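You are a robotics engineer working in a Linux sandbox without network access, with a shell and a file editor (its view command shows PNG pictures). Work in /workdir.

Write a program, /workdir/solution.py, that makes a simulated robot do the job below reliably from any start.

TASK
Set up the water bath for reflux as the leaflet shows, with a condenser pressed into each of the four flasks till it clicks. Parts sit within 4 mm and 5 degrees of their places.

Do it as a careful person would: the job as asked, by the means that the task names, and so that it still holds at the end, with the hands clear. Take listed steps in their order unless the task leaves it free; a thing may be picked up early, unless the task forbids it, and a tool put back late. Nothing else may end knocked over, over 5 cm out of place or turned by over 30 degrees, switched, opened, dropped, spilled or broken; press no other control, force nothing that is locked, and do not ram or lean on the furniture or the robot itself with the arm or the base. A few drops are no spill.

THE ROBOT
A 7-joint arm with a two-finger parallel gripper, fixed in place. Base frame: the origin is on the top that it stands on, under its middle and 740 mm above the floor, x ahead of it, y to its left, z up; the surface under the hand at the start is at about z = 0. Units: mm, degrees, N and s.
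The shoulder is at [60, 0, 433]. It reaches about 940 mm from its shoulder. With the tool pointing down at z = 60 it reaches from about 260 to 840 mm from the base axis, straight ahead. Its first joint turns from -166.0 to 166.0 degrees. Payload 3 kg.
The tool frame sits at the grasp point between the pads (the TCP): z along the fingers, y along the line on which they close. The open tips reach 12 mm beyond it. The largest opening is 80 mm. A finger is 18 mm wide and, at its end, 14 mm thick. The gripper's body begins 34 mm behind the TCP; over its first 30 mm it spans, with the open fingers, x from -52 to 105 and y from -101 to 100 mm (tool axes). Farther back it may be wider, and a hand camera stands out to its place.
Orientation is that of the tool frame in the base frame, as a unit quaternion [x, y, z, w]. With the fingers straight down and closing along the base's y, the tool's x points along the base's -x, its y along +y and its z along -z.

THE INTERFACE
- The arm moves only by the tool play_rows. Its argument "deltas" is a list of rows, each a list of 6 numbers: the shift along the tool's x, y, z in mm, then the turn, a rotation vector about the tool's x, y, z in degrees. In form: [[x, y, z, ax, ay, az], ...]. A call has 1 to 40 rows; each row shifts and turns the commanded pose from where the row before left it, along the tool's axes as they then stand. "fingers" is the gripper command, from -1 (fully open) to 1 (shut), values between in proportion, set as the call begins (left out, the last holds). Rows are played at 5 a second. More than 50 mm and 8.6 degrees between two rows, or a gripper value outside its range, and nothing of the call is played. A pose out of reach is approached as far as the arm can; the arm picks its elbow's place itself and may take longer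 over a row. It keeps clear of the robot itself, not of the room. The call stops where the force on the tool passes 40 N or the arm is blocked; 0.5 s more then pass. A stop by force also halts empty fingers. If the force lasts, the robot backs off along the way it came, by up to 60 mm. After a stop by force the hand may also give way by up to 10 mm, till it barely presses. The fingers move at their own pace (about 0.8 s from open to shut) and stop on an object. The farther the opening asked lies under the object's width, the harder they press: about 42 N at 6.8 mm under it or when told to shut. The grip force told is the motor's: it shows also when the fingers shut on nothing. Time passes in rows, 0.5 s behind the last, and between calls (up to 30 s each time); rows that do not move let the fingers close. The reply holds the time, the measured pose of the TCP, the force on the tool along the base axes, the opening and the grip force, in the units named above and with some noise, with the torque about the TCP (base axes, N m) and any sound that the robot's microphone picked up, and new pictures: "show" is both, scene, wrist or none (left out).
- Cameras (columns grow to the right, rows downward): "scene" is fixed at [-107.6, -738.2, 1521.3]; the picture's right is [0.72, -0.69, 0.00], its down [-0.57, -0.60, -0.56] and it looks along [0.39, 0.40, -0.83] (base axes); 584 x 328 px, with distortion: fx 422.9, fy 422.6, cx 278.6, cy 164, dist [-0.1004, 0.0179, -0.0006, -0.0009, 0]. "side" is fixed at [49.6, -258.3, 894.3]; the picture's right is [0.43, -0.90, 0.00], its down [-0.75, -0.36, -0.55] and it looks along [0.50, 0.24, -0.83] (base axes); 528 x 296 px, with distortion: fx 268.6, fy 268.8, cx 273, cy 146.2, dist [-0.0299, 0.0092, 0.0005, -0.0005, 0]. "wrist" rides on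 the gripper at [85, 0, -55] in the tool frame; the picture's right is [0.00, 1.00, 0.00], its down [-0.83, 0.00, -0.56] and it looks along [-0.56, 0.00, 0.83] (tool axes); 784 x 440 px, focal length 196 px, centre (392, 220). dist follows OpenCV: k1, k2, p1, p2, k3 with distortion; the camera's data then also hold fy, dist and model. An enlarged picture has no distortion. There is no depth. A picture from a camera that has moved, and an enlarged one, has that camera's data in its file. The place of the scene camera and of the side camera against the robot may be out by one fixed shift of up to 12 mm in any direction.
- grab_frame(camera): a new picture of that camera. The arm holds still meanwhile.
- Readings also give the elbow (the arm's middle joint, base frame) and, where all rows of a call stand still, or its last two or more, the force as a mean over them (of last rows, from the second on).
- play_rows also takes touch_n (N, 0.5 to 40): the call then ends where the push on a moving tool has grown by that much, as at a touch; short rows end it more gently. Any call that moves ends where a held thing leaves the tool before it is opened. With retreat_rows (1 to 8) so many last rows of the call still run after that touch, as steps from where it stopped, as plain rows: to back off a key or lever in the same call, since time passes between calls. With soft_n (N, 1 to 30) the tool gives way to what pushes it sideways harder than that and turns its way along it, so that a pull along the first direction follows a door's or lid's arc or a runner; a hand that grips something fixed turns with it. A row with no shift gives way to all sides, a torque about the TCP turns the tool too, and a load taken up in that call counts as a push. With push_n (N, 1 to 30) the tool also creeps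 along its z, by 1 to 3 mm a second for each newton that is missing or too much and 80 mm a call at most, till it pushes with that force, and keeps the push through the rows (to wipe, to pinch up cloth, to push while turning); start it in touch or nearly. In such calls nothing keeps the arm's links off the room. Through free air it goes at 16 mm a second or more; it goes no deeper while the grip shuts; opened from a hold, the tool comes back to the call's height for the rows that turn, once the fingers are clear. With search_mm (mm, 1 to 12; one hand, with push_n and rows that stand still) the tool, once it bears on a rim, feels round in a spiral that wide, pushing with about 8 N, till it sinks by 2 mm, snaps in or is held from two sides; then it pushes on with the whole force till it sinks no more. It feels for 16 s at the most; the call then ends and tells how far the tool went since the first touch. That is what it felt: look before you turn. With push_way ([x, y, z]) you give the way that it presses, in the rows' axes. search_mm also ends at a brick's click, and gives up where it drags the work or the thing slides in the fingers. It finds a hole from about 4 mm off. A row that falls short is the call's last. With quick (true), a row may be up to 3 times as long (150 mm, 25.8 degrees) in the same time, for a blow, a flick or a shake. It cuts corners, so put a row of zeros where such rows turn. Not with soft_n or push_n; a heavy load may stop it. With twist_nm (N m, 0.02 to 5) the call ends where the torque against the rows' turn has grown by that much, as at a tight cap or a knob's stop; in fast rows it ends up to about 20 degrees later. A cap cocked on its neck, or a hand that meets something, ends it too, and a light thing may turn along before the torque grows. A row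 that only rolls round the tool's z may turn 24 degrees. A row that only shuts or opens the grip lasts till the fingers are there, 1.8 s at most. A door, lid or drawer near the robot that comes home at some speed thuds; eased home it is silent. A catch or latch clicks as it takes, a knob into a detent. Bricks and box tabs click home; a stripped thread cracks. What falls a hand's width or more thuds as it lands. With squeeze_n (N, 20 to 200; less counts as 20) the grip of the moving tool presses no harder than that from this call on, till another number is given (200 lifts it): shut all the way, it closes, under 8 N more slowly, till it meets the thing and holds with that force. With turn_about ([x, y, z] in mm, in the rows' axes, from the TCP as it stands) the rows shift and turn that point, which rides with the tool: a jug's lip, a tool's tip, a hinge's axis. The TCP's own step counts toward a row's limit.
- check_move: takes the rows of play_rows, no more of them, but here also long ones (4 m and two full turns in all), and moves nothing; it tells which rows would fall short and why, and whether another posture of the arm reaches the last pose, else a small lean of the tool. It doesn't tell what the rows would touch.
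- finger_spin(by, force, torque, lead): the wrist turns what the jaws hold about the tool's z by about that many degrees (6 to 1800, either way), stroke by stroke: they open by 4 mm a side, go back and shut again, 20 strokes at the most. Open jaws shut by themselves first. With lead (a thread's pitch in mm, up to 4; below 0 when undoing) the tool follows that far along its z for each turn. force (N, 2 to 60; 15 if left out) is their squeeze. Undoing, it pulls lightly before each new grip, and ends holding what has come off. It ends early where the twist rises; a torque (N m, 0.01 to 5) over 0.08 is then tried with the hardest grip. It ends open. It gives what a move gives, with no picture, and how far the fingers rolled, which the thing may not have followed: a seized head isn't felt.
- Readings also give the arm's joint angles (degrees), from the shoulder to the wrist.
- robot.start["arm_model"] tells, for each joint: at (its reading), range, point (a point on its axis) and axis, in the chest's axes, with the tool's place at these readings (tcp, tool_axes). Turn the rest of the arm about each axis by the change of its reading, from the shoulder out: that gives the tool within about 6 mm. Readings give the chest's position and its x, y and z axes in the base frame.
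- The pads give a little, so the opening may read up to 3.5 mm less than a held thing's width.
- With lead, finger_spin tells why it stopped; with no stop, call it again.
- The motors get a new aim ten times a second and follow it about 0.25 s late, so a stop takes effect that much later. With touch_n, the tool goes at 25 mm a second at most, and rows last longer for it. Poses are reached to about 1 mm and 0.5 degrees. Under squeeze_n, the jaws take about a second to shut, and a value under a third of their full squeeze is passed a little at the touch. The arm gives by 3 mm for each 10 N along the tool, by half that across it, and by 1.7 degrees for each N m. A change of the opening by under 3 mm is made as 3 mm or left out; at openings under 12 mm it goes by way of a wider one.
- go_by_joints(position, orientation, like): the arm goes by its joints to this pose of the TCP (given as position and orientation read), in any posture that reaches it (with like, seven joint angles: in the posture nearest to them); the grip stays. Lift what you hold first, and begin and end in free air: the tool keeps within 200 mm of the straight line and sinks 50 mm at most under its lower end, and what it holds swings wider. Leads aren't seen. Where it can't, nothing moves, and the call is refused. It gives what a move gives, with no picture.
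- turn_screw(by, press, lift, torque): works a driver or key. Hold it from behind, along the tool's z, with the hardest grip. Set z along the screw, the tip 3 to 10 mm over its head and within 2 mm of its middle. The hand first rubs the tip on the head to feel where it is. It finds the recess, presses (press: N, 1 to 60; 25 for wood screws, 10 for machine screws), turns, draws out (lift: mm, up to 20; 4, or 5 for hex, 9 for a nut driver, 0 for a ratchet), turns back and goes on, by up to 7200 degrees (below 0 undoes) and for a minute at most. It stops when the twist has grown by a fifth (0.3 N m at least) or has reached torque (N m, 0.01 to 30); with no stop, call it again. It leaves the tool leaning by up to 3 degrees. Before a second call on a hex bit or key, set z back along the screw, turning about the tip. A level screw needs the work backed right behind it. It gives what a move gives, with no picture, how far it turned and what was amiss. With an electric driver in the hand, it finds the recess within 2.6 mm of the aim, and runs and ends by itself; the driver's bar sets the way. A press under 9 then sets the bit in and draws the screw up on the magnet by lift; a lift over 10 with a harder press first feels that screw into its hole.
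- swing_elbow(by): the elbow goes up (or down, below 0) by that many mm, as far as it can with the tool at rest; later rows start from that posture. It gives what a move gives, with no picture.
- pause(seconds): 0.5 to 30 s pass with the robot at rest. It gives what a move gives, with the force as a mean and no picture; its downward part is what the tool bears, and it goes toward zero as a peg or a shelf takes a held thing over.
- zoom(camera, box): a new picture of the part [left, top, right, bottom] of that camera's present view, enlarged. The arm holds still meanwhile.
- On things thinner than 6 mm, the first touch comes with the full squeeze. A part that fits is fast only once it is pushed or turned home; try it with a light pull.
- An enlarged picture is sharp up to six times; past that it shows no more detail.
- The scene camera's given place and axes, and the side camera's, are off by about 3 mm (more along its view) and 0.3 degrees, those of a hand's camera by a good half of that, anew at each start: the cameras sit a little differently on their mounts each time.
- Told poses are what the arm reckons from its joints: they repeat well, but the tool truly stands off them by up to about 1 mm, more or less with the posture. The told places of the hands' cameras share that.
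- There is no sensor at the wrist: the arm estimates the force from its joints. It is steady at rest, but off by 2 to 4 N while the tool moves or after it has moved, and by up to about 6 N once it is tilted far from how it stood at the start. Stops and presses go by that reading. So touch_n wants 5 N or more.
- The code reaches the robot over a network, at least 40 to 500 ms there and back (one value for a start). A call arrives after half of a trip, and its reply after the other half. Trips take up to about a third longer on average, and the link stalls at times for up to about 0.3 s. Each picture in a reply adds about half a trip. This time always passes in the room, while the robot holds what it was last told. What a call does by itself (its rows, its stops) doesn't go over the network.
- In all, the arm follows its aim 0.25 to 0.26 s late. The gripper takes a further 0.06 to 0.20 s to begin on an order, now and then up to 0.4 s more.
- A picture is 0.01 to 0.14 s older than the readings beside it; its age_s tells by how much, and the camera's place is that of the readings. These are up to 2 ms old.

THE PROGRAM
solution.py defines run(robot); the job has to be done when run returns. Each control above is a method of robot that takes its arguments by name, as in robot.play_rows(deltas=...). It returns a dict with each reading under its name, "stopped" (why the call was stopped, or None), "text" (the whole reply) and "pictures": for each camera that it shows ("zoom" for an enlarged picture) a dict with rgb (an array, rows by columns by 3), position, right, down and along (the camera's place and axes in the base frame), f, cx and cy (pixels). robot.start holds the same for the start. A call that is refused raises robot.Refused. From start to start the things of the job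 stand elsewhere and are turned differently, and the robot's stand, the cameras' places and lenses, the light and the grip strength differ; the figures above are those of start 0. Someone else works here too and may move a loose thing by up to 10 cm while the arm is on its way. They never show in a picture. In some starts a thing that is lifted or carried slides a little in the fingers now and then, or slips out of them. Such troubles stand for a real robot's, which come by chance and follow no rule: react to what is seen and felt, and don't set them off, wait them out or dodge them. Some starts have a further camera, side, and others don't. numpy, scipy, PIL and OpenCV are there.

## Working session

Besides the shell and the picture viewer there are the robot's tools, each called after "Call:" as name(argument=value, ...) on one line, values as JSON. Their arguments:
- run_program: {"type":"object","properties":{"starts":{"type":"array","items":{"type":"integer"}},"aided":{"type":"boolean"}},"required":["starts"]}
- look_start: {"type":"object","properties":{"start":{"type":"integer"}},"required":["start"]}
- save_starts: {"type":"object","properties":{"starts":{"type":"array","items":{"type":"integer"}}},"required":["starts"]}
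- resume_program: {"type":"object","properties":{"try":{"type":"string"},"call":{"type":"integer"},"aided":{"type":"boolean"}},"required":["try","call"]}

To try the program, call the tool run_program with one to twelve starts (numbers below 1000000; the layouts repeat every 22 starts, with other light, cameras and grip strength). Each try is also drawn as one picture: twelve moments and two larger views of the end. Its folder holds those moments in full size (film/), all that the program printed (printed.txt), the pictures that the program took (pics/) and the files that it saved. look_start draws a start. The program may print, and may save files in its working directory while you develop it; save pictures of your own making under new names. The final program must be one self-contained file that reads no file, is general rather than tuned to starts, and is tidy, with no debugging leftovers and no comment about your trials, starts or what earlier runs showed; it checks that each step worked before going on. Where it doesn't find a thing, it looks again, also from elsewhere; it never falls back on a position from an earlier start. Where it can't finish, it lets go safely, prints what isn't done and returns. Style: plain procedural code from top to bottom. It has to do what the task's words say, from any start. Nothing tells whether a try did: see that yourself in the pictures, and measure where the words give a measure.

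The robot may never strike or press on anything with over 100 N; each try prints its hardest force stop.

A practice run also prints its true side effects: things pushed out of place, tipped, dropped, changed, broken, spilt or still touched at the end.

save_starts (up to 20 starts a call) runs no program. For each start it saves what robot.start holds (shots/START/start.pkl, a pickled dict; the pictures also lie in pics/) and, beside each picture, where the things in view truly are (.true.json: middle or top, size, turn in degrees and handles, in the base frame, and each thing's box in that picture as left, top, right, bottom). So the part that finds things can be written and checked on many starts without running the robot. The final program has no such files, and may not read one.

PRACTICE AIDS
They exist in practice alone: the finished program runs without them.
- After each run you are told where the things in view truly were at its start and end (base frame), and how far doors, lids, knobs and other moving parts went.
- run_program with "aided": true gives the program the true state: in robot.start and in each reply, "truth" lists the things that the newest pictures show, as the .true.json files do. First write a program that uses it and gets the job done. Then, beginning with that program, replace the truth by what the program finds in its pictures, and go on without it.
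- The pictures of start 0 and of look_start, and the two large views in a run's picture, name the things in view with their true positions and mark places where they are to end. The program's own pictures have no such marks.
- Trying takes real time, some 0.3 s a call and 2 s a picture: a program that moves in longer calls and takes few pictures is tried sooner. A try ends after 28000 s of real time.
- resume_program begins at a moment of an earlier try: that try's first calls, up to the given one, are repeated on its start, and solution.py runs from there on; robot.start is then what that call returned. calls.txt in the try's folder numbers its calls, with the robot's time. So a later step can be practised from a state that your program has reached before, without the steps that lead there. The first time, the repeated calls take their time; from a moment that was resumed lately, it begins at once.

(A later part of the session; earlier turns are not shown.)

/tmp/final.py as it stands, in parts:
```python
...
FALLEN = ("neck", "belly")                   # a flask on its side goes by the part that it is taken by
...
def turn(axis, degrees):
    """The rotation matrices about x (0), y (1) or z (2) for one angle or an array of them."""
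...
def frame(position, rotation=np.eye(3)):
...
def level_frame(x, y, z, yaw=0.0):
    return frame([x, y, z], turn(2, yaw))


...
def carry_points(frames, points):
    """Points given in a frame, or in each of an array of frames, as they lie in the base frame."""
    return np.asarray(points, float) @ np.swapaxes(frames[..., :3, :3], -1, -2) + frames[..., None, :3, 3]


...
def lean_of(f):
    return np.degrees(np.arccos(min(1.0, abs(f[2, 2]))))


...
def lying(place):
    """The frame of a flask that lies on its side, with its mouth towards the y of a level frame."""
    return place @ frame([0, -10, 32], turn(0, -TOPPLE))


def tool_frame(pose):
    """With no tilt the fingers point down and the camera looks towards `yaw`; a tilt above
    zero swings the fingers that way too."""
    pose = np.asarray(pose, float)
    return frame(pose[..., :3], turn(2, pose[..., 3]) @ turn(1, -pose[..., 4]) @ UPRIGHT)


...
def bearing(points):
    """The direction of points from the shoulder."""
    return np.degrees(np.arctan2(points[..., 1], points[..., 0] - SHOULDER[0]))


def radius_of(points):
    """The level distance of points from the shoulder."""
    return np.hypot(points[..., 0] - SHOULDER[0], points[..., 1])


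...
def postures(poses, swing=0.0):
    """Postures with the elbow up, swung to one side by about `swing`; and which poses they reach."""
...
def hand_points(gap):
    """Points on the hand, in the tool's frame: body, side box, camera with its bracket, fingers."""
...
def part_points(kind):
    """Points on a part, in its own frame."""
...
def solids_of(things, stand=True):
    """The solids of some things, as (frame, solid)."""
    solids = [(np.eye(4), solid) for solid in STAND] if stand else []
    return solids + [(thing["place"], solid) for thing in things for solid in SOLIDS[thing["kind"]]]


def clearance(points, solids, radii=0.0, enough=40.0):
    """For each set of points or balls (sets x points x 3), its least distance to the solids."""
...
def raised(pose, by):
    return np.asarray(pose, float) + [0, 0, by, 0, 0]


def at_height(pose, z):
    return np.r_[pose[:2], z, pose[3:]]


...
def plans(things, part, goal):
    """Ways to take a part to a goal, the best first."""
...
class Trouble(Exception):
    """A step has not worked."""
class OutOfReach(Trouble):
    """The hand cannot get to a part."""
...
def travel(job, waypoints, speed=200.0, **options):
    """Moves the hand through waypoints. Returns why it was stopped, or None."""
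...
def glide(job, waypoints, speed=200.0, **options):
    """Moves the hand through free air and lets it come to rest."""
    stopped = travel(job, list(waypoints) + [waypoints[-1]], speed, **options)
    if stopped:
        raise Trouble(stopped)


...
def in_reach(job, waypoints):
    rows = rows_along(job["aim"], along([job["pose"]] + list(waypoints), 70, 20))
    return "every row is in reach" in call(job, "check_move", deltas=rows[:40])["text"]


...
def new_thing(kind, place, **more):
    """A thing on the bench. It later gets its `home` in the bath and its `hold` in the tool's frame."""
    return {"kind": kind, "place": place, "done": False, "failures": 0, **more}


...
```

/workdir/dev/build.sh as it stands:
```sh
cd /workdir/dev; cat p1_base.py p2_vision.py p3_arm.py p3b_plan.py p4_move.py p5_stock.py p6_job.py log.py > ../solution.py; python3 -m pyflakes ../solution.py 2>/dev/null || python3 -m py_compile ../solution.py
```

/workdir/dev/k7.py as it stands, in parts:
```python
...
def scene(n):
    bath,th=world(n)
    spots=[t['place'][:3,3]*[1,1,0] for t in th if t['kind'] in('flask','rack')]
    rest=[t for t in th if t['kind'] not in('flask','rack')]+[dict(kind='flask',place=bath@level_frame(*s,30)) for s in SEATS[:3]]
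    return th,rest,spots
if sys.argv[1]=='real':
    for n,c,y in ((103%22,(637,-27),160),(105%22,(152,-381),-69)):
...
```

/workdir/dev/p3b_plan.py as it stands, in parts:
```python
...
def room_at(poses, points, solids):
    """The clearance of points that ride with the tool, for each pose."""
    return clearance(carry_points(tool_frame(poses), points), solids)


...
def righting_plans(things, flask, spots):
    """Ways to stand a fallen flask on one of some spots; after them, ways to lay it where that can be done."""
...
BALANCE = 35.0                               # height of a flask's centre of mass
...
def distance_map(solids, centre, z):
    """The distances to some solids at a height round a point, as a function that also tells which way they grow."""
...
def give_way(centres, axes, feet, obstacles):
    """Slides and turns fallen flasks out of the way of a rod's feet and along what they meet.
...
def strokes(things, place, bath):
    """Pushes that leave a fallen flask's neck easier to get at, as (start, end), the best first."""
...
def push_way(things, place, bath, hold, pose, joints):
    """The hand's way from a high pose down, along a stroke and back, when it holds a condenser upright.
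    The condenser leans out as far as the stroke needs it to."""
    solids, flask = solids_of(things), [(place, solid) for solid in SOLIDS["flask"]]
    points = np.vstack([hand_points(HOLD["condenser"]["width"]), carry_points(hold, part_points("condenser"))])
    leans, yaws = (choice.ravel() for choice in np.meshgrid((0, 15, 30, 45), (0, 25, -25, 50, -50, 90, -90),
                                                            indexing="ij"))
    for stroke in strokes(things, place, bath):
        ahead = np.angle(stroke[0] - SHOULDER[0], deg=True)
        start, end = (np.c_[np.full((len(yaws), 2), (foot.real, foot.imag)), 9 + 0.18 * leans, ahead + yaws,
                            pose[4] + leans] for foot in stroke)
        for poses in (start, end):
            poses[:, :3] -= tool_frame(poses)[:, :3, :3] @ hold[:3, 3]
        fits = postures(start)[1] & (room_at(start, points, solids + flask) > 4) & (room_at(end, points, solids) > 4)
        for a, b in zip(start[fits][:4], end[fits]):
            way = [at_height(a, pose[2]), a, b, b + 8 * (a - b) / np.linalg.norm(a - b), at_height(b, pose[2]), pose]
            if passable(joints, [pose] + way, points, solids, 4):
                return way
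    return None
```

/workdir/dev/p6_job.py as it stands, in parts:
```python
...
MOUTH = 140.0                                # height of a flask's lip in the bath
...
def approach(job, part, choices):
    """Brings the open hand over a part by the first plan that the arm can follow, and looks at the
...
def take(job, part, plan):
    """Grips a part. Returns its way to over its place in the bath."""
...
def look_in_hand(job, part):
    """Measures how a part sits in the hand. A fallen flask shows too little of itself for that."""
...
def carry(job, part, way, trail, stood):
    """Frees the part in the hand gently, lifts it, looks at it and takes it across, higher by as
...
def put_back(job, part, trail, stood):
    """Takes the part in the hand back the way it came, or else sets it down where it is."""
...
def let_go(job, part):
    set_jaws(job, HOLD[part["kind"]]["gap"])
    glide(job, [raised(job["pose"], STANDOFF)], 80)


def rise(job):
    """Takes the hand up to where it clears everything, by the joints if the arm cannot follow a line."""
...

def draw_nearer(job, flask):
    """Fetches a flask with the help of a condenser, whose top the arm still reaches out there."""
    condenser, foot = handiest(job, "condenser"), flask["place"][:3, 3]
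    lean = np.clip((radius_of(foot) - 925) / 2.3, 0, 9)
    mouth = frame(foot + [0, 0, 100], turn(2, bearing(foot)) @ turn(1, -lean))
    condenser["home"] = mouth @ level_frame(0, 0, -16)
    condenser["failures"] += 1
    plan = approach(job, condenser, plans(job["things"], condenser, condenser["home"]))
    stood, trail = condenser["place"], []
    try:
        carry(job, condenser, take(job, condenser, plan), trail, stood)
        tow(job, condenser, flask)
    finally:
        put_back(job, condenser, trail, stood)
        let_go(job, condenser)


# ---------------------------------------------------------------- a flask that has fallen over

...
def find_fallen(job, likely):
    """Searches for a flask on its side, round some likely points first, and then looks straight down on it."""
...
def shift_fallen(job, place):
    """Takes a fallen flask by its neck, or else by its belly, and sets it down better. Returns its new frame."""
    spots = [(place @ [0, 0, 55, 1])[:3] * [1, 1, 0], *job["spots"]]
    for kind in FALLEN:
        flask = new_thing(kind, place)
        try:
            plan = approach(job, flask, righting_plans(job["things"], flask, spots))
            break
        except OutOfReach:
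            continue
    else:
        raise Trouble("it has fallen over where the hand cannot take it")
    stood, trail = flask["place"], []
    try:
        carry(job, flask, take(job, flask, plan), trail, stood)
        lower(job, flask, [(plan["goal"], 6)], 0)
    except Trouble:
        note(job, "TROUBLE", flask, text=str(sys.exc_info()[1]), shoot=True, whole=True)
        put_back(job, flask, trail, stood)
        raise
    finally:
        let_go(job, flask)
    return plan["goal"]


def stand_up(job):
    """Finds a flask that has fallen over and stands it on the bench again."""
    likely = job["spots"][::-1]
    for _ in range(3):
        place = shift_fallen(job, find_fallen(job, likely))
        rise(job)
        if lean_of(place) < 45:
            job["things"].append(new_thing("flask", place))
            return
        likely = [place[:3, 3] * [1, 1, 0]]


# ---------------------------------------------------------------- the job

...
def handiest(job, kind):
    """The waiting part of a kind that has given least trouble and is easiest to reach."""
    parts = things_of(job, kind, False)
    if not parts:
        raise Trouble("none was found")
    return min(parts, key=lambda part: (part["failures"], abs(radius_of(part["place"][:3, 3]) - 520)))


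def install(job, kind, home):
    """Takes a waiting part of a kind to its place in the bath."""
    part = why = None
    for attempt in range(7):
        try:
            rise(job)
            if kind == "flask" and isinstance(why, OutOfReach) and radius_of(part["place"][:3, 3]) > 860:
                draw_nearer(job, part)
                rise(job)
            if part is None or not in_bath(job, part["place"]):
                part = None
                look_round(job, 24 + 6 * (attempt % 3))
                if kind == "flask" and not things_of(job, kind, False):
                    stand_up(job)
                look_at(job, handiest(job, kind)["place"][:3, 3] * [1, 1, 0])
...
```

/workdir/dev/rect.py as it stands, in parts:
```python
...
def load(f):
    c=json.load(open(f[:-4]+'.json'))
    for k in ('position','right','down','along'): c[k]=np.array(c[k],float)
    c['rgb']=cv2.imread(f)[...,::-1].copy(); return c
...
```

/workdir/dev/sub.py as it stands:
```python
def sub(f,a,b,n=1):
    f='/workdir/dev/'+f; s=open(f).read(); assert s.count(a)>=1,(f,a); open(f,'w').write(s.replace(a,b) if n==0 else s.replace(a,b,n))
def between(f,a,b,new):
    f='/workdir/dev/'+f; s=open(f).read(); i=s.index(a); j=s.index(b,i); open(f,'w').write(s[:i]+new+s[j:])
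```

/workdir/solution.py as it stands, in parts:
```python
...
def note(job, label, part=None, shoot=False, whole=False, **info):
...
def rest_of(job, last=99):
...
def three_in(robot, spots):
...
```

```bash
cd /workdir && cat > dev/k8.py <<'E'
src=open('/workdir/dev/k7.py').read()
exec(src[:src.index("if sys.argv[1]=='real'")])
def can(rest,place,spots):
    for kind in FALLEN:
        if next(righting_plans(rest,dict(kind=kind,place=place),[(place@[0,0,55,1])[:3]*[1,1,0]]+spots),None): return kind
def rake(rest,place,spots,rng):
    bath=rest[0]['place']; out=''
    pose=np.r_[bath[:2,3],390,bearing(bath[:3,3]),7.]
    hold=np.linalg.inv(tool_frame(pose))@frame(pose[:3]-[0,0,156]); joints=postures(pose[None])[0][0]
    for k in range(4):
        c=can(rest,place,spots)
        if c: return out+' OK '+c
        if k==3: return out+' FAIL'
        t=time.time(); way=push_way(rest,place,bath,hold,pose,joints); t=time.time()-t
        if way is None: return out+' NOPUSH(%.0fs)'%t
        a,b=[complex(*(tool_frame(p)@hold)[:2,3]) for p in way[1:3]]
        centre,axis=np.array(complex(*(place@[0,0,BALANCE,1])[:2])),np.array(np.exp(1j*np.angle(complex(*place[:2,2]))))
        low=distance_map(solids_of(rest)[1:],complex(centre),5.0); e=rng.normal()*2+2j*rng.normal(); c0,a0=centre,axis
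        for f in np.linspace(a,b,50): centre,axis,_=give_way(centre,axis,np.array(f+e),low)
        place=lying(level_frame(centre.real,centre.imag,0,np.angle(axis,deg=True)-90)@level_frame(0,-BALANCE*0.988+10,0))
        out+=' [(%.0f,%.0f)a%.0f push(%.0f,%.0f)->(%.0f,%.0f) t%.0f => (%.0f,%.0f)a%.0f %.0fs]'%(c0.real,c0.imag,np.angle(a0,deg=True),a.real,a.imag,b.real,b.imag,way[1][4],centre.real,centre.imag,np.angle(axis,deg=True),t)
if sys.argv[1]=='real':
    for n,c,y in ((117%22,(956,-103),-162),(105%22,(152,-381),-69)):
        th,rest,spots=scene(n)
        print(n,rake(rest,lying(level_frame(*c,0,y)@level_frame(0,-44,0)),spots,np.random.default_rng(0)),flush=True)
else:
  rng=np.random.default_rng(int(sys.argv[1])); pts=part_points('flask')
  for trial in range(int(sys.argv[2])):
    n=rng.integers(22); th,rest,spots=scene(n)
    fl=[t for t in th if t['kind']=='flask']; f=fl[rng.integers(4)]; S=solids_of(rest)[1:]
    while 1:
        p=f['place']@level_frame(0,0,0,rng.uniform(0,360))@level_frame(rng.normal()*20,rng.uniform(-20,50),0)
        if clearance(carry_points(lying(p),pts)[None],S)[0]>0: break
    roll=rng.normal()*30
    for a in range(int(abs(roll))):
        q=p@level_frame(0,195,0,np.sign(roll))@level_frame(0,-195,0)
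        if clearance(carry_points(lying(q),pts)[None],S)[0]<-2: break
        p=q
    if (np.linalg.inv(rest[0]['place'])@p)[1,3]<-250: continue
    print(n,'r%.0f'%radius_of((lying(p)@[0,0,35,1])[:3]),rake(rest,lying(p),spots,np.random.default_rng(trial)),flush=True)
E
export OMP_NUM_THREADS=1 OPENBLAS_NUM_THREADS=1; timeout 500 python3 dev/k8.py real; grep -h "truly, at the end" /dev/null; python3 - <<'E'
import json,glob
print(open('/workdir/runs/030_start103/log.txt').read().count('fallen'))
E
```

```text
7  [(950,-85)a-72 push(1000,-175)->(861,-36) t37 => (869,3)a-146 5s] OK neck
17  [(134,-388)a21 push(124,-458)->(148,-369) t7 => (115,-351)a21 3s] OK belly
40
```

```bash
cd /workdir && export OMP_NUM_THREADS=1 OPENBLAS_NUM_THREADS=1; (timeout 560 python3 dev/k8.py 21 60 > /tmp/k8a.txt 2>&1 &); timeout 560 python3 dev/k8.py 22 60 > /tmp/k8b.txt 2>&1; sleep 2; cat /tmp/k8a.txt /tmp/k8b.txt | grep -c "^[0-9]* r[0-9]*  OK"; cat /tmp/k8a.txt /tmp/k8b.txt | grep -v "^[0-9]* r[0-9]*  OK" | cut -c1-250
```

```text
26
13 r224  [(274,-66)a-162 push(274,24)->(274,-160) t52 => (320,-155)a-143 21s] OK neck
1 r947  [(672,723)a135 push(762,713)->(658,741) t52 => (641,708)a125 10s] NOPUSH(11s)
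19 r609  [(661,101)a-81 push(641,31)->(689,59) t7 => (678,112)a-52 2s] OK neck
12 r633  [(693,-2)a-124 push(623,-52)->(758,-16) t7 => (757,26)a-57 3s] OK neck
6 r901  [(935,214)a130 push(865,294)->(899,260) t22 => (942,198)a141 15s] [(942,198)a141 push(922,278)->(922,114) t52 => (945,88)a-175 7s] OK neck
8 r656  [(700,145)a13 push(790,185)->(736,131) t7 => (680,142)a17 3s] [(680,142)a17 push(770,182)->(694,138) t22 => (667,115)a-12 3s] OK neck
7 r858  [(910,114)a16 push(960,184)->(919,30) t52 => (870,43)a-49 5s] [(870,43)a-49 push(950,-17)->(787,26) t22 => (795,70)a-132 4s] OK neck
21 r634  NOPUSH(2s)
8 r652  [(690,168)a1 push(800,188)->(676,155) t22 => (661,120)a-23 2s] OK neck
7 r629  [(685,76)a-7 push(755,106)->(729,61) t22 => (678,62)a-28 2s] OK neck
17 r247  NOPUSH(23s)
14 r860  [(914,-103)a-2 push(1004,-73)->(964,-143) t37 => (893,-122)a-43 4s] [(893,-122)a-43 push(993,-182)->(804,-131) t37 => (795,-87)a-110 4s] OK neck
3 r885  [(937,-122)a-149 push(957,-162)->(867,-6) t52 => (916,11)a168 4s] OK neck
10 r828  [(887,-34)a55 push(947,-4)->(823,-4) t22 => (804,-35)a103 4s] OK neck
4 r791  [(840,-136)a-31 push(930,-156)->(775,-197) t22 => (771,-145)a-114 3s] OK neck
20 r781  [(831,-127)a126 push(841,-77)->(773,-145) t7 => (810,-179)a172 3s] OK neck
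2 r594  [(653,23)a93 push(643,123)->(643,-17) t7 => (686,-3)a85 2s] [(686,-3)a85 push(646,27)->(715,8) t7 => (732,-24)a63 3s] OK neck
12 r806  [(865,44)a175 push(955,34)->(805,74) t37 => (768,40)a-150 3s] OK neck
18 r899  [(620,703)a83 push(670,683)->(501,585) t52 => (613,708)a81 6s] NOPUSH(7s)
20 r800  [(817,-258)a-27 push(897,-328)->(827,-207) t22 => (806,-189)a13 3s] OK belly
9 r592  [(651,29)a-106 push(591,-61)->(723,15) t7 => (694,61)a-35 3s] OK neck
21 r855  [(914,47)a-97 push(974,27)->(827,66) t37 => (816,101)a-122 5s] OK neck
11 r185  NOPUSH(16s)
21 r838  [(897,-43)a-88 push(937,-123)->(798,16) t22 => (832,50)a-169 4s] OK neck
7 r656  [(716,-23)a133 push(646,37)->(704,21) t7 => (748,-19)a112 2s] OK neck
7 r646  [(701,84)a18 push(751,54)->(639,54) t37 => (665,84)a-25 2s] [(665,84)a-25 push(735,94)->(715,59) t7 => (663,67)a-40 2s] OK neck
19 r851  [(909,49)a171 push(999,39)->(876,72) t37 => (839,51)a-163 4s] OK neck
0 r709  [(765,80)a-29 push(855,50)->(751,50) t7 => (717,69)a-75 3s] OK neck
17 r362  [(182,-341)a-145 push(172,-401)->(160,-355) t7 => (179,-325)a-158 2s] NOPUSH(3s)
```

```bash
cd /workdir && python3 - <<'E'
import sys; sys.path.insert(0,'dev')
from sub import *
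between('p6_job.py','def draw_nearer(job, flask):','# ---------------------------------------------------------------- a flask that has fallen over','''def borrow_condenser(job, goal, use, flask):
    """Takes a condenser to over a goal, does `use` with it to a flask, and puts it back in its holder."""
    condenser = handiest(job, "condenser")
    condenser["home"] = goal
    condenser["failures"] += 1
    plan = approach(job, condenser, plans(job["things"], condenser, goal))
    stood, trail = condenser["place"], []
    try:
        carry(job, condenser, take(job, condenser, plan), trail, stood)
        use(job, condenser, flask)
        condenser["failures"] = 0
    finally:
        put_back(job, condenser, trail, stood)
        let_go(job, condenser)


def draw_nearer(job, flask):
    """Fetches a flask with the help of a condenser, whose top the arm still reaches out there."""
    foot = flask["place"][:3, 3]
    lean = np.clip((radius_of(foot) - 925) / 2.3, 0, 9)
    mouth = frame(foot + [0, 0, 100], turn(2, bearing(foot)) @ turn(1, -lean))
    borrow_condenser(job, mouth @ level_frame(0, 0, -16), tow, flask)


''')
sub('p6_job.py','''        raise Trouble("it has fallen over where the hand cannot take it")
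''','''        raise OutOfReach("it has fallen over where the hand cannot take it")
''')
between('p6_job.py','def stand_up(job):','# ---------------------------------------------------------------- the job','''def push(job, condenser, flask):
    """Pushes a fallen flask into the open with the foot of the condenser in the hand."""
    look_in_hand(job, condenser)
    way = push_way(job["things"], flask["place"], job["bath"], condenser["hold"], job["pose"], job["joints"])
    if way is None or not in_reach(job, way):
        raise Trouble("it has fallen over where it can be neither taken nor pushed")
    over, start, end, eased, _, hover = way
    note(job, "push", start=start, end=end)
    glide(job, [over, raised(start, 70)], 130)
    if not travel(job, [start], 25, touch_n=8):
        note(job, "rod", condenser, place=job["tool"] @ condenser["hold"], shoot=True, whole=True)
        travel(job, [end], 25, touch_n=8)
        note(job, "rod", condenser, place=job["tool"] @ condenser["hold"], shoot=True, whole=True)
        glide(job, [job["pose"] + eased - end], 25)
    glide(job, [at_height(job["pose"], hover[2]), hover], 100)


def stand_up(job):
    """Finds a flask that has fallen over and stands it on the bench again."""
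    likely = job["spots"][::-1]
    for _ in range(6):
        place = find_fallen(job, likely)
        try:
            place = shift_fallen(job, place)
        except OutOfReach:
            borrow_condenser(job, job["bath"] @ level_frame(0, 0, MOUTH + 20), push, new_thing("flask", place))
        rise(job)
        if lean_of(place) < 45:
            job["things"].append(new_thing("flask", place))
            return
        likely = [place[:3, 3] * [1, 1, 0]]


''')
sub('p6_job.py','''            if kind == "flask" and isinstance(why, OutOfReach) and radius_of(part["place"][:3, 3]) > 860:''','''            if kind == "flask" and part and isinstance(why, OutOfReach) and radius_of(part["place"][:3, 3]) > 860:''')
E
python3 dev/final.py /tmp/f.py; sh dev/build.sh && cat >> solution.py <<'E'
MODE = lambda robot: rest_of(three_in(robot, [(239,192),(677,38),(792,16),(883,-109),(922,16)]), 2)
E
```

```text
undefined: set()
1832 lines
```

Call:
resume_program(try="033_start117", call=153, aided=true)

```text
start 117: the program ran to its end; ended at 1411 s after 436 calls; force stops 0; side effects: none; picture: runs/036_start117/film.png
truly, at the start (base frame, mm): flask rack middle [239.0, 192.0, 36.0], turned 7.0 degrees; bath cover middle [264.0, -59.0, 18.0], turned 2.0 degrees; reflux flask middle [677.0, 38.0, 55.0], turned 165.0 degrees; cover ring middle [454.0, -94.0, 12.0], turned 172.0 degrees; reflux flask middle [792.0, 16.0, 55.0], turned -179.0 degrees; cover ring middle [559.0, -115.0, 12.0], turned -178.0 degrees; reflux flask middle [922.0, 16.0, 55.0], turned 176.0 degrees; cover ring middle [680.0, -60.0, 12.0], turned 173.0 degrees; reflux flask middle [883.0, -109.0, 55.0], turned 157.0 degrees; cover ring middle [785.0, -83.0, 12.0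], turned 179.0 degrees; bath thermometer middle [885.0, 181.0, 101.0], turned -172.0 degrees; air condenser middle [682.0, 153.0, 124.0], turned -172.0 degrees; air condenser middle [732.0, 160.0, 124.0], turned -172.0 degrees; air condenser middle [781.0, 167.0, 124.0], turned -172.0 degrees; air condenser middle [831.0, 174.0, 124.0], turned -172.0 degrees
truly, at the end (base frame, mm): flask rack middle [511.0, 81.0, 62.0], turned 0.0 degrees; bath cover middle [264.0, -59.0, 18.0], turned 2.0 degrees; reflux flask middle [555.0, 126.0, 85.0], turned -169.0 degrees; cover ring middle [454.0, -94.0, 12.0], turned 172.0 degrees; reflux flask middle [554.0, 37.0, 85.0], turned -176.0 degrees; cover ring middle [559.0, -115.0, 12.0], turned -178.0 degrees; reflux flask middle [956.0, -103.0, 24.0], turned -162.0 degrees; cover ring middle [680.0, -60.0, 12.0], turned 173.0 degrees; reflux flask middle [467.0, 125.0, 85.0], turned 31.0 degrees; cover ring middle [785.0, -83.0, 12.0], turned 179.0 degrees; bath thermometer middle [887.0, 156.0, 101.0], turned 125.0 degrees; air condenser middle [684.0, 132.0, 124.0], turned 160.0 degrees; air condenser middle [734.0, 138.0, 124.0], turned -3.0 degrees; air condenser middle [783.0, 144.0, 124.0], turned -134.0 degrees; air condenser middle [833.0, 149.0, 124.0], turned 173.0 degrees; condenser holder middle [788.0, 144.0, 31.0], turned 7.0 degrees
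 84  467s TROUBLE text=it has fallen over where it can be neither taken nor pushed
146  637s TROUBLE text=it has fallen over where it can be neither taken nor pushed
208  805s TROUBLE text=it has fallen over where it can be neither taken nor pushed
272  980s TROUBLE text=it has fallen over where it can be neither taken nor pushed
333 1142s TROUBLE text=it has fallen over where it can be neither taken nor pushed
395 1302s TROUBLE text=it has fallen over where it can be neither taken nor pushed
436 1411s TROUBLE text=it is not where it was
Traceback (most recent call last):
  File "solution.py", line 1978, in run
    MODE(robot)
    ~~~~^^^^^^^
  File "solution.py", line 1984, in <lambda>
    MODE = lambda robot: rest_of(three_in(robot, [(239,192),(677,38),(792,16),(883,-109),(922,16)]), 2)
                         ~~~~~~~^^^^^^^^^^^^^^^^^^^^^^^^^^^^^^^^^^^^^^^^^^^^^^^^^^^^^^^^^^^^^^^^^^^^^^^
  File "solution.py", line 1954, in rest_of
    install(job, kind, job["bath"] @ level_frame(*spot, SEATING[kind]["foot"]))
    ~~~~~~~^^^^^^^^^^^^^^^^^^^^^^^^^^^^^^^^^^^^^^^^^^^^^^^^^^^^^^^^^^^^^^^^^^^^
  File "solution.py", line 1825, in install
    raise Trouble(f"a {kind} is not in place: {why}")
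<run_path>.Trouble: a flask is not in place: it is not where it was
```

```bash
cd /workdir && grep -v "stock\|fallen.*score=0\.[0-4]" runs/036_start117/log.txt | cut -c1-210 | awk 'NR<=34 || /hover|stop|down/' | head -70
```

```text
 24  300s bath [509.6, 79.7, 0.0] -0.10 agree=0.98 blue=0.09 mount=[-0.5, -0.83, 4.54] bloom=0.58
 57  376s fallen [950.9, -49.9, 32.0] -172.05 score=0.74 shown=1.0
 60  394s fallen [951.6, -49.0, 32.0] -171.84 score=0.66 shown=1.0
 60  394s plan grip=[194.0, 0.0, 153.0, 0.0] want=[14.0, 18.0, 0.0, 100.0, 0.0, 62.0, -180.0]
 64  412s hover condenser true[682, 153, 124] tilt0 err[1.2, -0.2, -0.0] lean 0.0 moved[0.9, -0.4, 0.0] score=0.76
 67  417s grip condenser true[682, 153, 124] tilt0 err[1.3, -0.4, 0.1] lean 0.0 gap 20.3 F[-1.0, -1.0, 1.0] lag[-0.0, -0.3, -0.1]
 71  420s hand condenser true[682, 153, 182] tilt0 err[1.3, -0.4, -0.6] lean 0.6 moved[0.2, 0.0, -0.2] score=0.89
 73  424s hand condenser true[508, 79, 323] tilt0 err[0.7, 0.2, -0.7] lean 1.0 moved[-0.4, 0.1, 0.0] score=0.81
 74  424s hand condenser true[508, 79, 323] tilt0 err[0.9, 0.4, -0.7] lean 1.0 moved[0.1, 0.2, 0.0] score=0.81
 76  456s hand condenser true[682, 153, 162] tilt0 err[1.5, 0.2, -0.9] lean 0.8 moved[0.2, 0.1, -0.1] score=0.82
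 77  458s entry condenser lean 0.2 togoal[-0.4, -0.7, 35.5] gap 20.3 F[-1.0, 0.0, -1.0] lag[0.1, -0.6, -0.7]
 82  464s down condenser true[682, 153, 124] tilt0 err[2.2, 0.1, -0.4] lean 0.2 togoal[0.7, 0.5, -0.4] gap 20.3 F[-1.0, 1.0, 0.0] lag[0.0, 0.0, 0.0] text=TOUCH sway=0.0
 84  467s TROUBLE text=it has fallen over where it can be neither taken nor pushed
115  521s fallen [940.8, -50.1, 32.0] -166.79 score=0.5 shown=1.0
118  540s fallen [950.7, -50.1, 32.0] -172.12 score=0.77 shown=1.0
121  559s fallen [951.4, -48.9, 32.0] -171.69 score=0.69 shown=1.0
121  559s plan grip=[193.0, 0.0, 153.0, 0.0] want=[13.0, 27.0, 0.0, 86.0, 0.0, 67.0, -180.0]
125  579s hover condenser true[732, 160, 124] tilt0 err[0.7, -0.3, -0.0] lean 0.0 moved[0.8, -0.5, 0.0] score=0.64
128  584s grip condenser true[732, 160, 124] tilt0 err[0.8, -0.5, 0.0] lean 0.0 gap 20.3 F[0.0, -0.0, 0.0] lag[0.0, -0.2, -0.2]
132  589s hand condenser true[732, 160, 342] tilt0 err[0.5, -0.1, 0.5] lean 0.1 moved[-0.2, 0.1, -0.0] score=0.81
135  594s hand condenser true[508, 80, 324] tilt0 err[0.9, 0.0, -0.6] lean 0.2 moved[-0.1, 0.3, -0.0] score=0.85
136  594s hand condenser true[508, 80, 324] tilt0 err[0.9, 0.0, -0.6] lean 0.2 moved[-0.0, 0.0, 0.0] score=0.83
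138  626s hand condenser true[731, 160, 162] tilt0 err[0.4, -0.5, -1.4] lean 0.3 moved[-0.5, -0.6, -1.4] score=0.87
139  628s entry condenser lean 0.0 togoal[-0.5, -0.1, 36.4] gap 20.3 F[-0.0, 1.0, -1.0] lag[-0.7, -0.2, 0.4]
144  634s down condenser true[733, 160, 124] tilt1 err[0.7, -0.1, -1.1] lean 0.0 togoal[1.0, 0.3, -1.1] gap 20.3 F[-1.0, 0.0, 2.0] lag[0.0, 0.0, 0.0] text=TOUCH sway=0.0
146  637s TROUBLE text=it has fallen over where it can be neither taken nor pushed
180  709s fallen [950.8, -49.8, 32.0] -172.07 score=0.73 shown=1.0
183  729s fallen [951.6, -48.9, 32.0] -171.87 score=0.67 shown=1.0
183  729s plan grip=[193.0, 0.0, 153.0, 0.0] want=[13.0, 38.0, 0.0, 68.0, -0.0, 73.0, -180.0]
187  747s hover condenser true[781, 167, 124] tilt0 err[1.5, -0.4, -0.0] lean 0.0 moved[1.3, -0.1, 0.0] score=0.7
190  752s grip condenser true[781, 167, 124] tilt0 err[1.7, -0.6, 0.0] lean 0.1 gap 20.3 F[0.0, -0.0, -0.0] lag[0.3, 0.2, -0.2]
194  757s hand condenser true[781, 167, 341] tilt0 err[1.2, -0.4, 0.1] lean 0.1 moved[-0.3, 0.1, -0.0] score=0.84
197  762s hand condenser true[509, 80, 323] tilt0 err[0.6, 0.2, -0.9] lean 0.2 moved[-0.1, 0.2, -0.2] score=0.86
198  762s hand condenser true[509, 80, 323] tilt0 err[0.5, 0.2, -1.0] lean 0.2 moved[-0.1, 0.0, -0.1] score=0.91
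206  802s down condenser true[782, 167, 124] tilt1 err[1.0, 0.2, -1.7] lean 0.1 togoal[0.4, 0.5, -1.7] gap 20.3 F[-0.0, -0.0, -0.0] lag[0.0, 0.0, 0.0] text=TOUCH sway=0.0
249  920s hover condenser true[831, 174, 124] tilt0 err[-1.4, -1.8, -0.0] lean 0.0 moved[-1.4, -1.5, 0.0] score=0.86
270  977s down condenser true[832, 173, 124] tilt0 err[-1.8, -1.6, -0.4] lean 0.4 togoal[0.6, -0.2, -0.4] gap 20.3 F[0.0, -0.0, 2.0] lag[0.0, 0.0, 0.0] text=TOUCH sway=0.0
313 1089s hover condenser true[682, 152, 124] tilt0 err[0.5, 0.4, -0.0] lean 0.0 moved[-0.7, -0.4, 0.0] score=0.7
331 1139s down condenser true[682, 152, 124] tilt0 err[1.6, 0.2, -0.3] lean 0.4 togoal[0.8, 0.4, -0.3] gap 20.3 F[-0.0, 1.0, 1.0] lag[0.0, 0.0, 0.0] text=TOUCH sway=0.0
374 1246s hover condenser true[732, 160, 124] tilt0 err[1.2, 0.1, -0.0] lean 0.0 moved[0.4, 0.4, 0.0] score=0.64
393 1299s down condenser true[733, 160, 124] tilt1 err[1.2, 0.2, -0.6] lean 0.3 togoal[1.0, 0.7, -0.6] gap 20.3 F[-1.0, -0.0, 0.0] lag[0.0, 0.0, 0.0] text=TOUCH sway=0.0
436 1411s hover condenser true[783, 144, 124] tilt0 err[-1.3, 14.2, -0.0] lean 0.0 moved[-0.8, -8.3, 0.0] score=0.37
```

```bash
cd /workdir && cat > dev/k9.py <<'E'
import pickle,sys,time
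src="".join(open(f"/workdir/dev/{p}.py").read() for p in "p1_base p2_vision p3_arm p3b_plan p4_move p5_stock p6_job".split())
exec(src)
L=pickle.load(open(f'/workdir/runs/{sys.argv[1]}/log.pkl','rb'))
n=int(sys.argv[2])
e=[x for x in L if x['n']==n][-1]; f=[x for x in L if x['label']=='fallen' and x['n']<n and x['score']>0.58][-1]
things,place,hold,pose,joints=e['things'],f['place'],e['part']['hold'],e['pose'],e['joints']
bath=[t for t in things if t['kind']=='bath'][0]['place']
things=[t for t in things]
print(pose.round(),joints,[(t['kind'][:4],t['place'][:3,3].round().tolist()) for t in things if t['kind']=='condenser'])
E
cat > /tmp/t.py <<'E'
exec(open('/workdir/dev/k9.py').read())
S=strokes(things,place,bath); print(len(S),np.round(S[:5]))
solids=solids_of(things)
points = np.vstack([hand_points(18), carry_points(hold, part_points("condenser"))])
print(room_at(pose[None],points,solids))
E
export OMP_NUM_THREADS=1; python3 /tmp/t.py 036_start117 74
```

```text
[510.  80. 391. 190.   0.] [ 1.010e+01 -1.280e+01 -1.000e-01  1.392e+02 -1.000e-01  5.370e+01
 -1.799e+02] [('cond', [507.0, 79.0, 234.0]), ('cond', [732.0, 160.0, 36.0]), ('cond', [781.0, 167.0, 36.0]), ('cond', [831.0, 173.0, 36.0])]
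124 [[997.-163.j 858. -25.j]
 [997.-133.j 827. -35.j]
 [997.-173.j 858. -35.j]
 [997.-153.j 858. -15.j]
 [997.-143.j 827. -45.j]]
[-1.30011492]
```

```bash
cd /workdir && python3 - <<'E'
import sys; sys.path.insert(0,'dev')
from sub import *
sub('p3b_plan.py','''    leans, yaws = (choice.ravel() for choice in np.meshgrid((0, 15, 30, 45), (0, 25, -25, 50, -50, 90, -90),
                                                            indexing="ij"))
''','''    choices = np.meshgrid((0, 25, -25, 50, -50, 90, -90, 130, 155, 180), (0, 15, 30, 45))
    yaws, leans = (choice.ravel() for choice in choices)
    tilts = pose[4] + np.where(yaws > 90, -leans, leans)
''')
sub('p3b_plan.py','''        start, end = (np.c_[np.full((len(yaws), 2), (foot.real, foot.imag)), 9 + 0.18 * leans, ahead + yaws,
                            pose[4] + leans] for foot in stroke)
''','''        start, end = (np.c_[np.full((len(yaws), 2), (foot.real, foot.imag)), 9 + 0.18 * leans, ahead + yaws, tilts]
                      for foot in stroke)
''')
sub('p6_job.py','''    way = push_way(job["things"], flask["place"], job["bath"], condenser["hold"], job["pose"], job["joints"])
''','''    others = [thing for thing in job["things"] if thing is not condenser]
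    way = push_way(others, flask["place"], job["bath"], condenser["hold"], job["pose"], job["joints"])
''')
E
cat > /tmp/t.py <<'E'
exec(open('/workdir/dev/k9.py').read())
things=[t for t in things if not (t['kind']=='condenser' and t['place'][2,3]>200)]
t=time.time(); print(np.round(push_way(things,place,bath,hold,pose,joints)),time.time()-t)
E
export OMP_NUM_THREADS=1; python3 /tmp/t.py 036_start117 74; sh dev/build.sh && cat >> solution.py <<'E'
MODE = lambda robot: rest_of(three_in(robot, [(239,192),(677,38),(792,16),(883,-109),(922,16)]), 2)
E
```

```text
[510.  80. 391. 190.   0.] [ 1.010e+01 -1.280e+01 -1.000e-01  1.392e+02 -1.000e-01  5.370e+01
 -1.799e+02] [('cond', [507.0, 79.0, 234.0]), ('cond', [732.0, 160.0, 36.0]), ('cond', [781.0, 167.0, 36.0]), ('cond', [831.0, 173.0, 36.0])]
[[ 922. -136.  391.  -36.   30.]
 [ 922. -136.  149.  -36.   30.]
 [ 824.   34.  149.  -36.   30.]
 [ 828.   27.  149.  -36.   30.]
 [ 824.   34.  391.  -36.   30.]
 [ 510.   80.  391.  190.    0.]] 5.152715444564819
```

Call:
resume_program(try="033_start117", call=153, aided=true)

```text
start 117: the program ran to its end; ended at 1203 s after 352 calls; force stops 0; side effects: none; picture: runs/037_start117/film.png
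truly, at the start (base frame, mm): flask rack middle [239.0, 192.0, 36.0], turned 7.0 degrees; bath cover middle [264.0, -59.0, 18.0], turned 2.0 degrees; reflux flask middle [677.0, 38.0, 55.0], turned 165.0 degrees; cover ring middle [454.0, -94.0, 12.0], turned 172.0 degrees; reflux flask middle [792.0, 16.0, 55.0], turned -179.0 degrees; cover ring middle [559.0, -115.0, 12.0], turned -178.0 degrees; reflux flask middle [922.0, 16.0, 55.0], turned 176.0 degrees; cover ring middle [680.0, -60.0, 12.0], turned 173.0 degrees; reflux flask middle [883.0, -109.0, 55.0], turned 157.0 degrees; cover ring middle [785.0, -83.0, 12.0], turned 179.0 degrees; bath thermometer middle [885.0, 181.0, 101.0], turned -172.0 degrees; air condenser middle [682.0, 153.0, 124.0], turned -172.0 degrees; air condenser middle [732.0, 160.0, 124.0], turned -172.0 degrees; air condenser middle [781.0, 167.0, 124.0], turned -172.0 degrees; air condenser middle [831.0, 174.0, 124.0], turned -172.0 degrees
truly, at the end (base frame, mm): flask rack middle [511.0, 81.0, 62.0], turned 0.0 degrees; bath cover middle [264.0, -59.0, 18.0], turned 2.0 degrees; reflux flask middle [555.0, 126.0, 85.0], turned -169.0 degrees; cover ring middle [454.0, -94.0, 12.0], turned 172.0 degrees; reflux flask middle [554.0, 37.0, 85.0], turned -176.0 degrees; cover ring middle [559.0, -115.0, 12.0], turned -178.0 degrees; reflux flask middle [466.0, 37.0, 85.0], turned -98.0 degrees; cover ring middle [680.0, -60.0, 12.0], turned 173.0 degrees; reflux flask middle [467.0, 125.0, 85.0], turned 31.0 degrees; cover ring middle [789.0, -92.0, 12.0], turned -178.0 degrees; bath thermometer middle [885.0, 181.0, 101.0], turned -172.0 degrees; air condenser middle [682.0, 153.0, 124.0], turned 150.0 degrees; air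 condenser middle [732.0, 160.0, 124.0], turned -172.0 degrees; air condenser middle [781.0, 167.0, 124.0], turned -172.0 degrees; air condenser middle [831.0, 173.0, 124.0], turned -172.0 degrees
272 1021s TROUBLE text=it is not where it was
```

```bash
cd /workdir && grep -v "stock\|fallen.*score=0\.[0-4]\|hand condenser\|entry" runs/037_start117/log.txt | cut -c1-190 | head -70
```

```text
 24  300s bath [509.6, 79.9, 0.0] -0.17 agree=0.98 blue=0.09 mount=[-0.26, -0.49, 4.58] bloom=0.57
 54  359s fallen [940.4, -50.4, 32.0] -166.81 score=0.5 shown=1.0
 57  377s fallen [950.8, -49.9, 32.0] -172.07 score=0.74 shown=1.0
 60  397s fallen [951.7, -49.5, 32.0] -171.91 score=0.68 shown=1.0
 60  397s plan grip=[194.0, 0.0, 153.0, 0.0] want=[14.0, 18.0, 0.0, 100.0, 0.0, 62.0, -180.0]
 64  416s hover condenser true[682, 153, 124] tilt0 err[0.9, -0.4, 0.0] lean 0.0 moved[0.8, -0.9, 0.0] score=0.74
 67  420s grip condenser true[682, 153, 124] tilt0 err[0.9, -0.8, -0.1] lean 0.0 gap 20.3 F[-0.0, -0.0, 1.0] lag[-0.1, -0.2, -0.1]
 74  428s push start=[924.0, -137.0, 150.0, -36.0, 30.0] end=[826.0, 33.0, 150.0, -36.0, 30.0]
 77  445s rod condenser true[951, -157, 92] tilt30 err[-0.3, -0.6, -0.8] lean 30.2
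 79  454s rod condenser true[860, 9, 94] tilt37 err[-6.3, 3.8, -5.1] lean 30.0
 91  481s down condenser true[682, 152, 124] tilt0 err[1.5, 0.1, 0.1] lean 0.4 togoal[1.1, 0.1, 0.1] gap 20.3 F[-1.0, -0.0, 1.0] lag[0.0, 0.0, 0.0] text=TOUCH sway=0.0
 97  489s fallen [939.1, 19.3, 32.0] -169.38 score=0.71 shown=1.0
100  505s fallen [939.9, 19.5, 32.0] -169.91 score=0.61 shown=1.0
100  505s plan grip=[194.0, 0.0, 153.0, 0.0] want=[14.0, 18.0, 0.0, 100.0, -0.0, 62.0, -180.0]
104  524s hover condenser true[682, 152, 124] tilt0 err[0.8, -0.1, 0.0] lean 0.0 moved[-0.1, -0.6, 0.0] score=0.67
107  529s grip condenser true[682, 152, 124] tilt0 err[1.0, -0.8, 0.1] lean 0.0 gap 20.3 F[-1.0, -1.0, 0.0] lag[-0.2, -0.4, 0.3]
114  536s push start=[928.0, -69.0, 150.0, 175.0, -30.0] end=[758.0, 29.0, 150.0, 175.0, -30.0]
117  551s rod condenser true[962, -72, 90] tilt29 err[1.4, 0.2, 2.5] lean 29.4
119  560s rod condenser true[799, 25, 93] tilt34 err[-3.6, 1.3, -0.4] lean 29.4
130  580s down condenser true[680, 152, 124] tilt1 err[3.3, 0.4, 1.1] lean 0.1 togoal[0.4, 0.5, 1.1] gap 19.9 F[-1.0, 2.0, 1.0] lag[0.0, 0.0, 0.0] text=TOUCH sway=0.0
136  588s fallen [831.6, -36.8, 32.0] -133.75 score=0.58 shown=1.0
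142  624s fallen [827.7, -39.9, 32.0] -132.16 score=0.72 shown=1.0
145  641s fallen [826.9, -41.3, 32.0] -131.18 score=0.75 shown=1.0
145  641s plan grip=[194.0, 0.0, 153.0, 0.0] want=[14.0, 18.0, -0.0, 100.0, 0.0, 62.0, -180.0]
149  672s hover condenser true[682, 153, 124] tilt0 err[1.1, -0.2, 0.0] lean 0.0 moved[0.3, 0.8, 0.0] score=0.7
152  677s grip condenser true[682, 153, 124] tilt0 err[1.2, -0.6, 0.0] lean 0.0 gap 20.3 F[0.0, -0.0, -0.0] lag[-0.2, -0.6, 0.2]
159  684s push start=[853.0, -186.0, 150.0, 41.0, 30.0] end=[822.0, -70.0, 150.0, 41.0, 30.0]
162  698s rod condenser true[879, -163, 90] tilt29 err[0.1, 0.1, 0.1] lean 30.2
164  704s rod condenser true[848, -47, 90] tilt29 err[-0.0, 0.4, 0.6] lean 30.2
175  727s down condenser true[682, 153, 124] tilt0 err[2.4, -0.3, 0.2] lean 0.2 togoal[1.2, 0.2, 0.2] gap 19.9 F[-2.0, -0.0, 0.0] lag[0.0, 0.0, 0.0] text=TOUCH sway=0.0
181  736s fallen [762.0, 0.6, 32.0] -90.14 score=0.82 shown=1.0
184  754s fallen [762.0, 4.1, 32.0] -92.00 score=0.73 shown=1.0
184  754s plan grip=[-2.0, 7.0, 87.0, 0.0] want=[0.0, 45.0, -0.0, 57.0, -0.0, 71.0, 2.0]
186  788s plan grip=[-2.0, 7.0, 95.0, 0.0] want=[0.0, 48.0, -0.0, 52.0, -0.0, 73.0, 2.0]
188  791s plan grip=[178.0, -7.0, 95.0, 0.0] want=[0.0, 48.0, -0.0, 52.0, -0.0, 73.0, -178.0]
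190  797s plan grip=[178.0, 14.0, 20.0, 0.0] want=[-0.0, 51.0, 0.0, 45.0, 0.0, 98.0, -178.0]
192  814s plan grip=[178.0, 7.0, 20.0, 0.0] want=[0.0, 40.0, 0.0, 64.0, 0.0, 83.0, -178.0]
194  817s plan grip=[178.0, 14.0, 10.0, 0.0] want=[-0.0, 46.0, 0.0, 53.0, 0.0, 95.0, -178.0]
196  819s plan grip=[178.0, 14.0, 20.0, 0.0] want=[-0.0, 51.0, 0.0, 45.0, 0.0, 98.0, -178.0]
198  822s plan grip=[178.0, 14.0, 10.0, 0.0] want=[-0.0, 46.0, 0.0, 53.0, 0.0, 95.0, -178.0]
200  824s plan grip=[178.0, 7.0, 20.0, 0.0] want=[0.0, 40.0, 0.0, 64.0, 0.0, 83.0, -178.0]
202  827s plan grip=[194.0, 0.0, 153.0, 0.0] want=[14.0, 18.0, -0.0, 100.0, 0.0, 62.0, -180.0]
206  831s hover condenser true[682, 153, 124] tilt0 err[0.4, -0.7, 0.0] lean 0.0 moved[-0.7, -0.4, 0.0] score=0.74
209  836s grip condenser true[682, 153, 124] tilt0 err[0.2, 0.4, 0.1] lean 0.1 gap 20.3 F[-2.0, -0.0, -2.0] lag[-0.4, 0.2, 0.2]
216  844s push start=[827.0, 52.0, 165.0, 4.0, 0.0] end=[723.0, -8.0, 165.0, 4.0, 0.0]
219  858s rod condenser true[827, 53, 96] tilt0 err[-1.5, -0.1, 0.1] lean 0.3
221  864s rod condenser true[724, -8, 97] tilt0 err[-2.3, 0.3, -0.7] lean 0.3
233  888s down condenser true[682, 153, 124] tilt0 err[1.5, -0.2, -0.4] lean 0.3 togoal[1.2, 0.0, -0.4] gap 20.3 F[-0.0, 1.0, 0.0] lag[0.0, 0.0, 0.0] text=TOUCH sway=0.0
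239  896s fallen [760.5, -42.9, 32.0] -66.63 score=0.7 shown=1.0
242  911s fallen [760.6, -42.6, 32.0] -66.66 score=0.63 shown=1.0
242  911s plan grip=[203.0, -7.0, 95.0, 0.0] want=[-17.0, 48.0, 28.0, 56.0, -19.0, 73.0, -197.0]
246  943s hover neck true[809, -19, 23] tilt100 err[1.5, 0.6, 0.4] yawerr 13.3 lean 81.0 moved[0.1, 2.6, 0.0] score=0.78
249  948s grip neck true[809, -19, 23] tilt100 err[1.6, 0.5, 0.5] yawerr 13.3 lean 81.0 gap 27.7 F[-2.0, 0.0, -0.0] lag[0.4, 0.3, 0.4]
259  963s down neck true[793, 16, 23] tilt100 err[-0.8, -1.5, 0.5] yawerr 14.2 lean 81.1 togoal[0.2, -1.1, 0.1] gap 27.7 F[-2.0, -0.0, 0.0] lag[0.0, 0.0, 0.0] text=TOUCH sway=0.0
265  971s fallen [821.3, 61.5, 32.0] 148.77 score=0.7 shown=1.0
268  989s fallen [824.5, 59.3, 32.0] 146.48 score=0.59 shown=1.0
268  989s plan grip=[-124.0, -42.0, 87.0, 0.0] want=[-17.0, 24.0, 12.0, 98.0, 46.0, 48.0, 87.0]
272 1021s hover neck true[793, 16, 23] tilt100 err[-0.8, 0.1, 0.4] yawerr 15.0 lean 81.0 moved[-2.3, 2.1, 0.0] score=0.77
272 1021s TROUBLE text=it is not where it was
303 1081s fallen [821.5, 61.2, 32.0] 148.54 score=0.71 shown=1.0
306 1100s fallen [824.3, 59.6, 32.0] 146.52 score=0.61 shown=1.0
306 1100s plan grip=[-123.0, -42.0, 87.0, 0.0] want=[-17.0, 24.0, 12.0, 98.0, 46.0, 48.0, 87.0]
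310 1132s hover neck true[793, 16, 23] tilt100 err[1.9, -1.4, 0.4] yawerr 10.5 lean 81.0 moved[0.5, 0.3, 0.0] score=0.6
313 1137s grip neck true[793, 16, 23] tilt100 err[1.9, -1.4, 0.4] yawerr 10.6 lean 80.9 gap 27.7 F[-1.0, 2.0, 0.0] lag[-0.4, -0.7, 0.1]
323 1159s down neck true[237, 192, 57] tilt4 err[2.2, 0.5, -0.6] yawerr -59.7 lean 0.1 togoal[0.2, 0.4, 1.4] gap 27.7 F[1.0, -1.0, 2.0] lag[0.0, 0.0, 0.0] text=TOUCH sway=0.0
329 1167s plan grip=[224.0, 23.0, 89.0, 0.0] want=[47.0, -35.0, -0.0, 155.0, 1.0, 83.0, -178.0]
333 1177s hover flask true[235, 191, 55] tilt0 err[-0.6, -1.3, 0.0] lean 0.0 moved[-0.0, -0.5, 0.0] score=0.93
336 1182s grip flask true[235, 191, 55] tilt0 err[-0.6, -1.6, -0.1] lean 0.2 gap 28.5 F[-1.0, -1.0, -2.0] lag[-0.1, -0.4, -0.5]
340 1186s hand flask true[235, 190, 187] tilt0 err[-0.3, -0.3, -0.6] lean 0.2 moved[0.5, 0.4, -0.2] score=0.8
342 1190s hand flask true[466, 36, 188] tilt0 err[0.3, -0.9, 0.1] lean 0.1 moved[0.1, -0.3, 0.2] score=0.81
```

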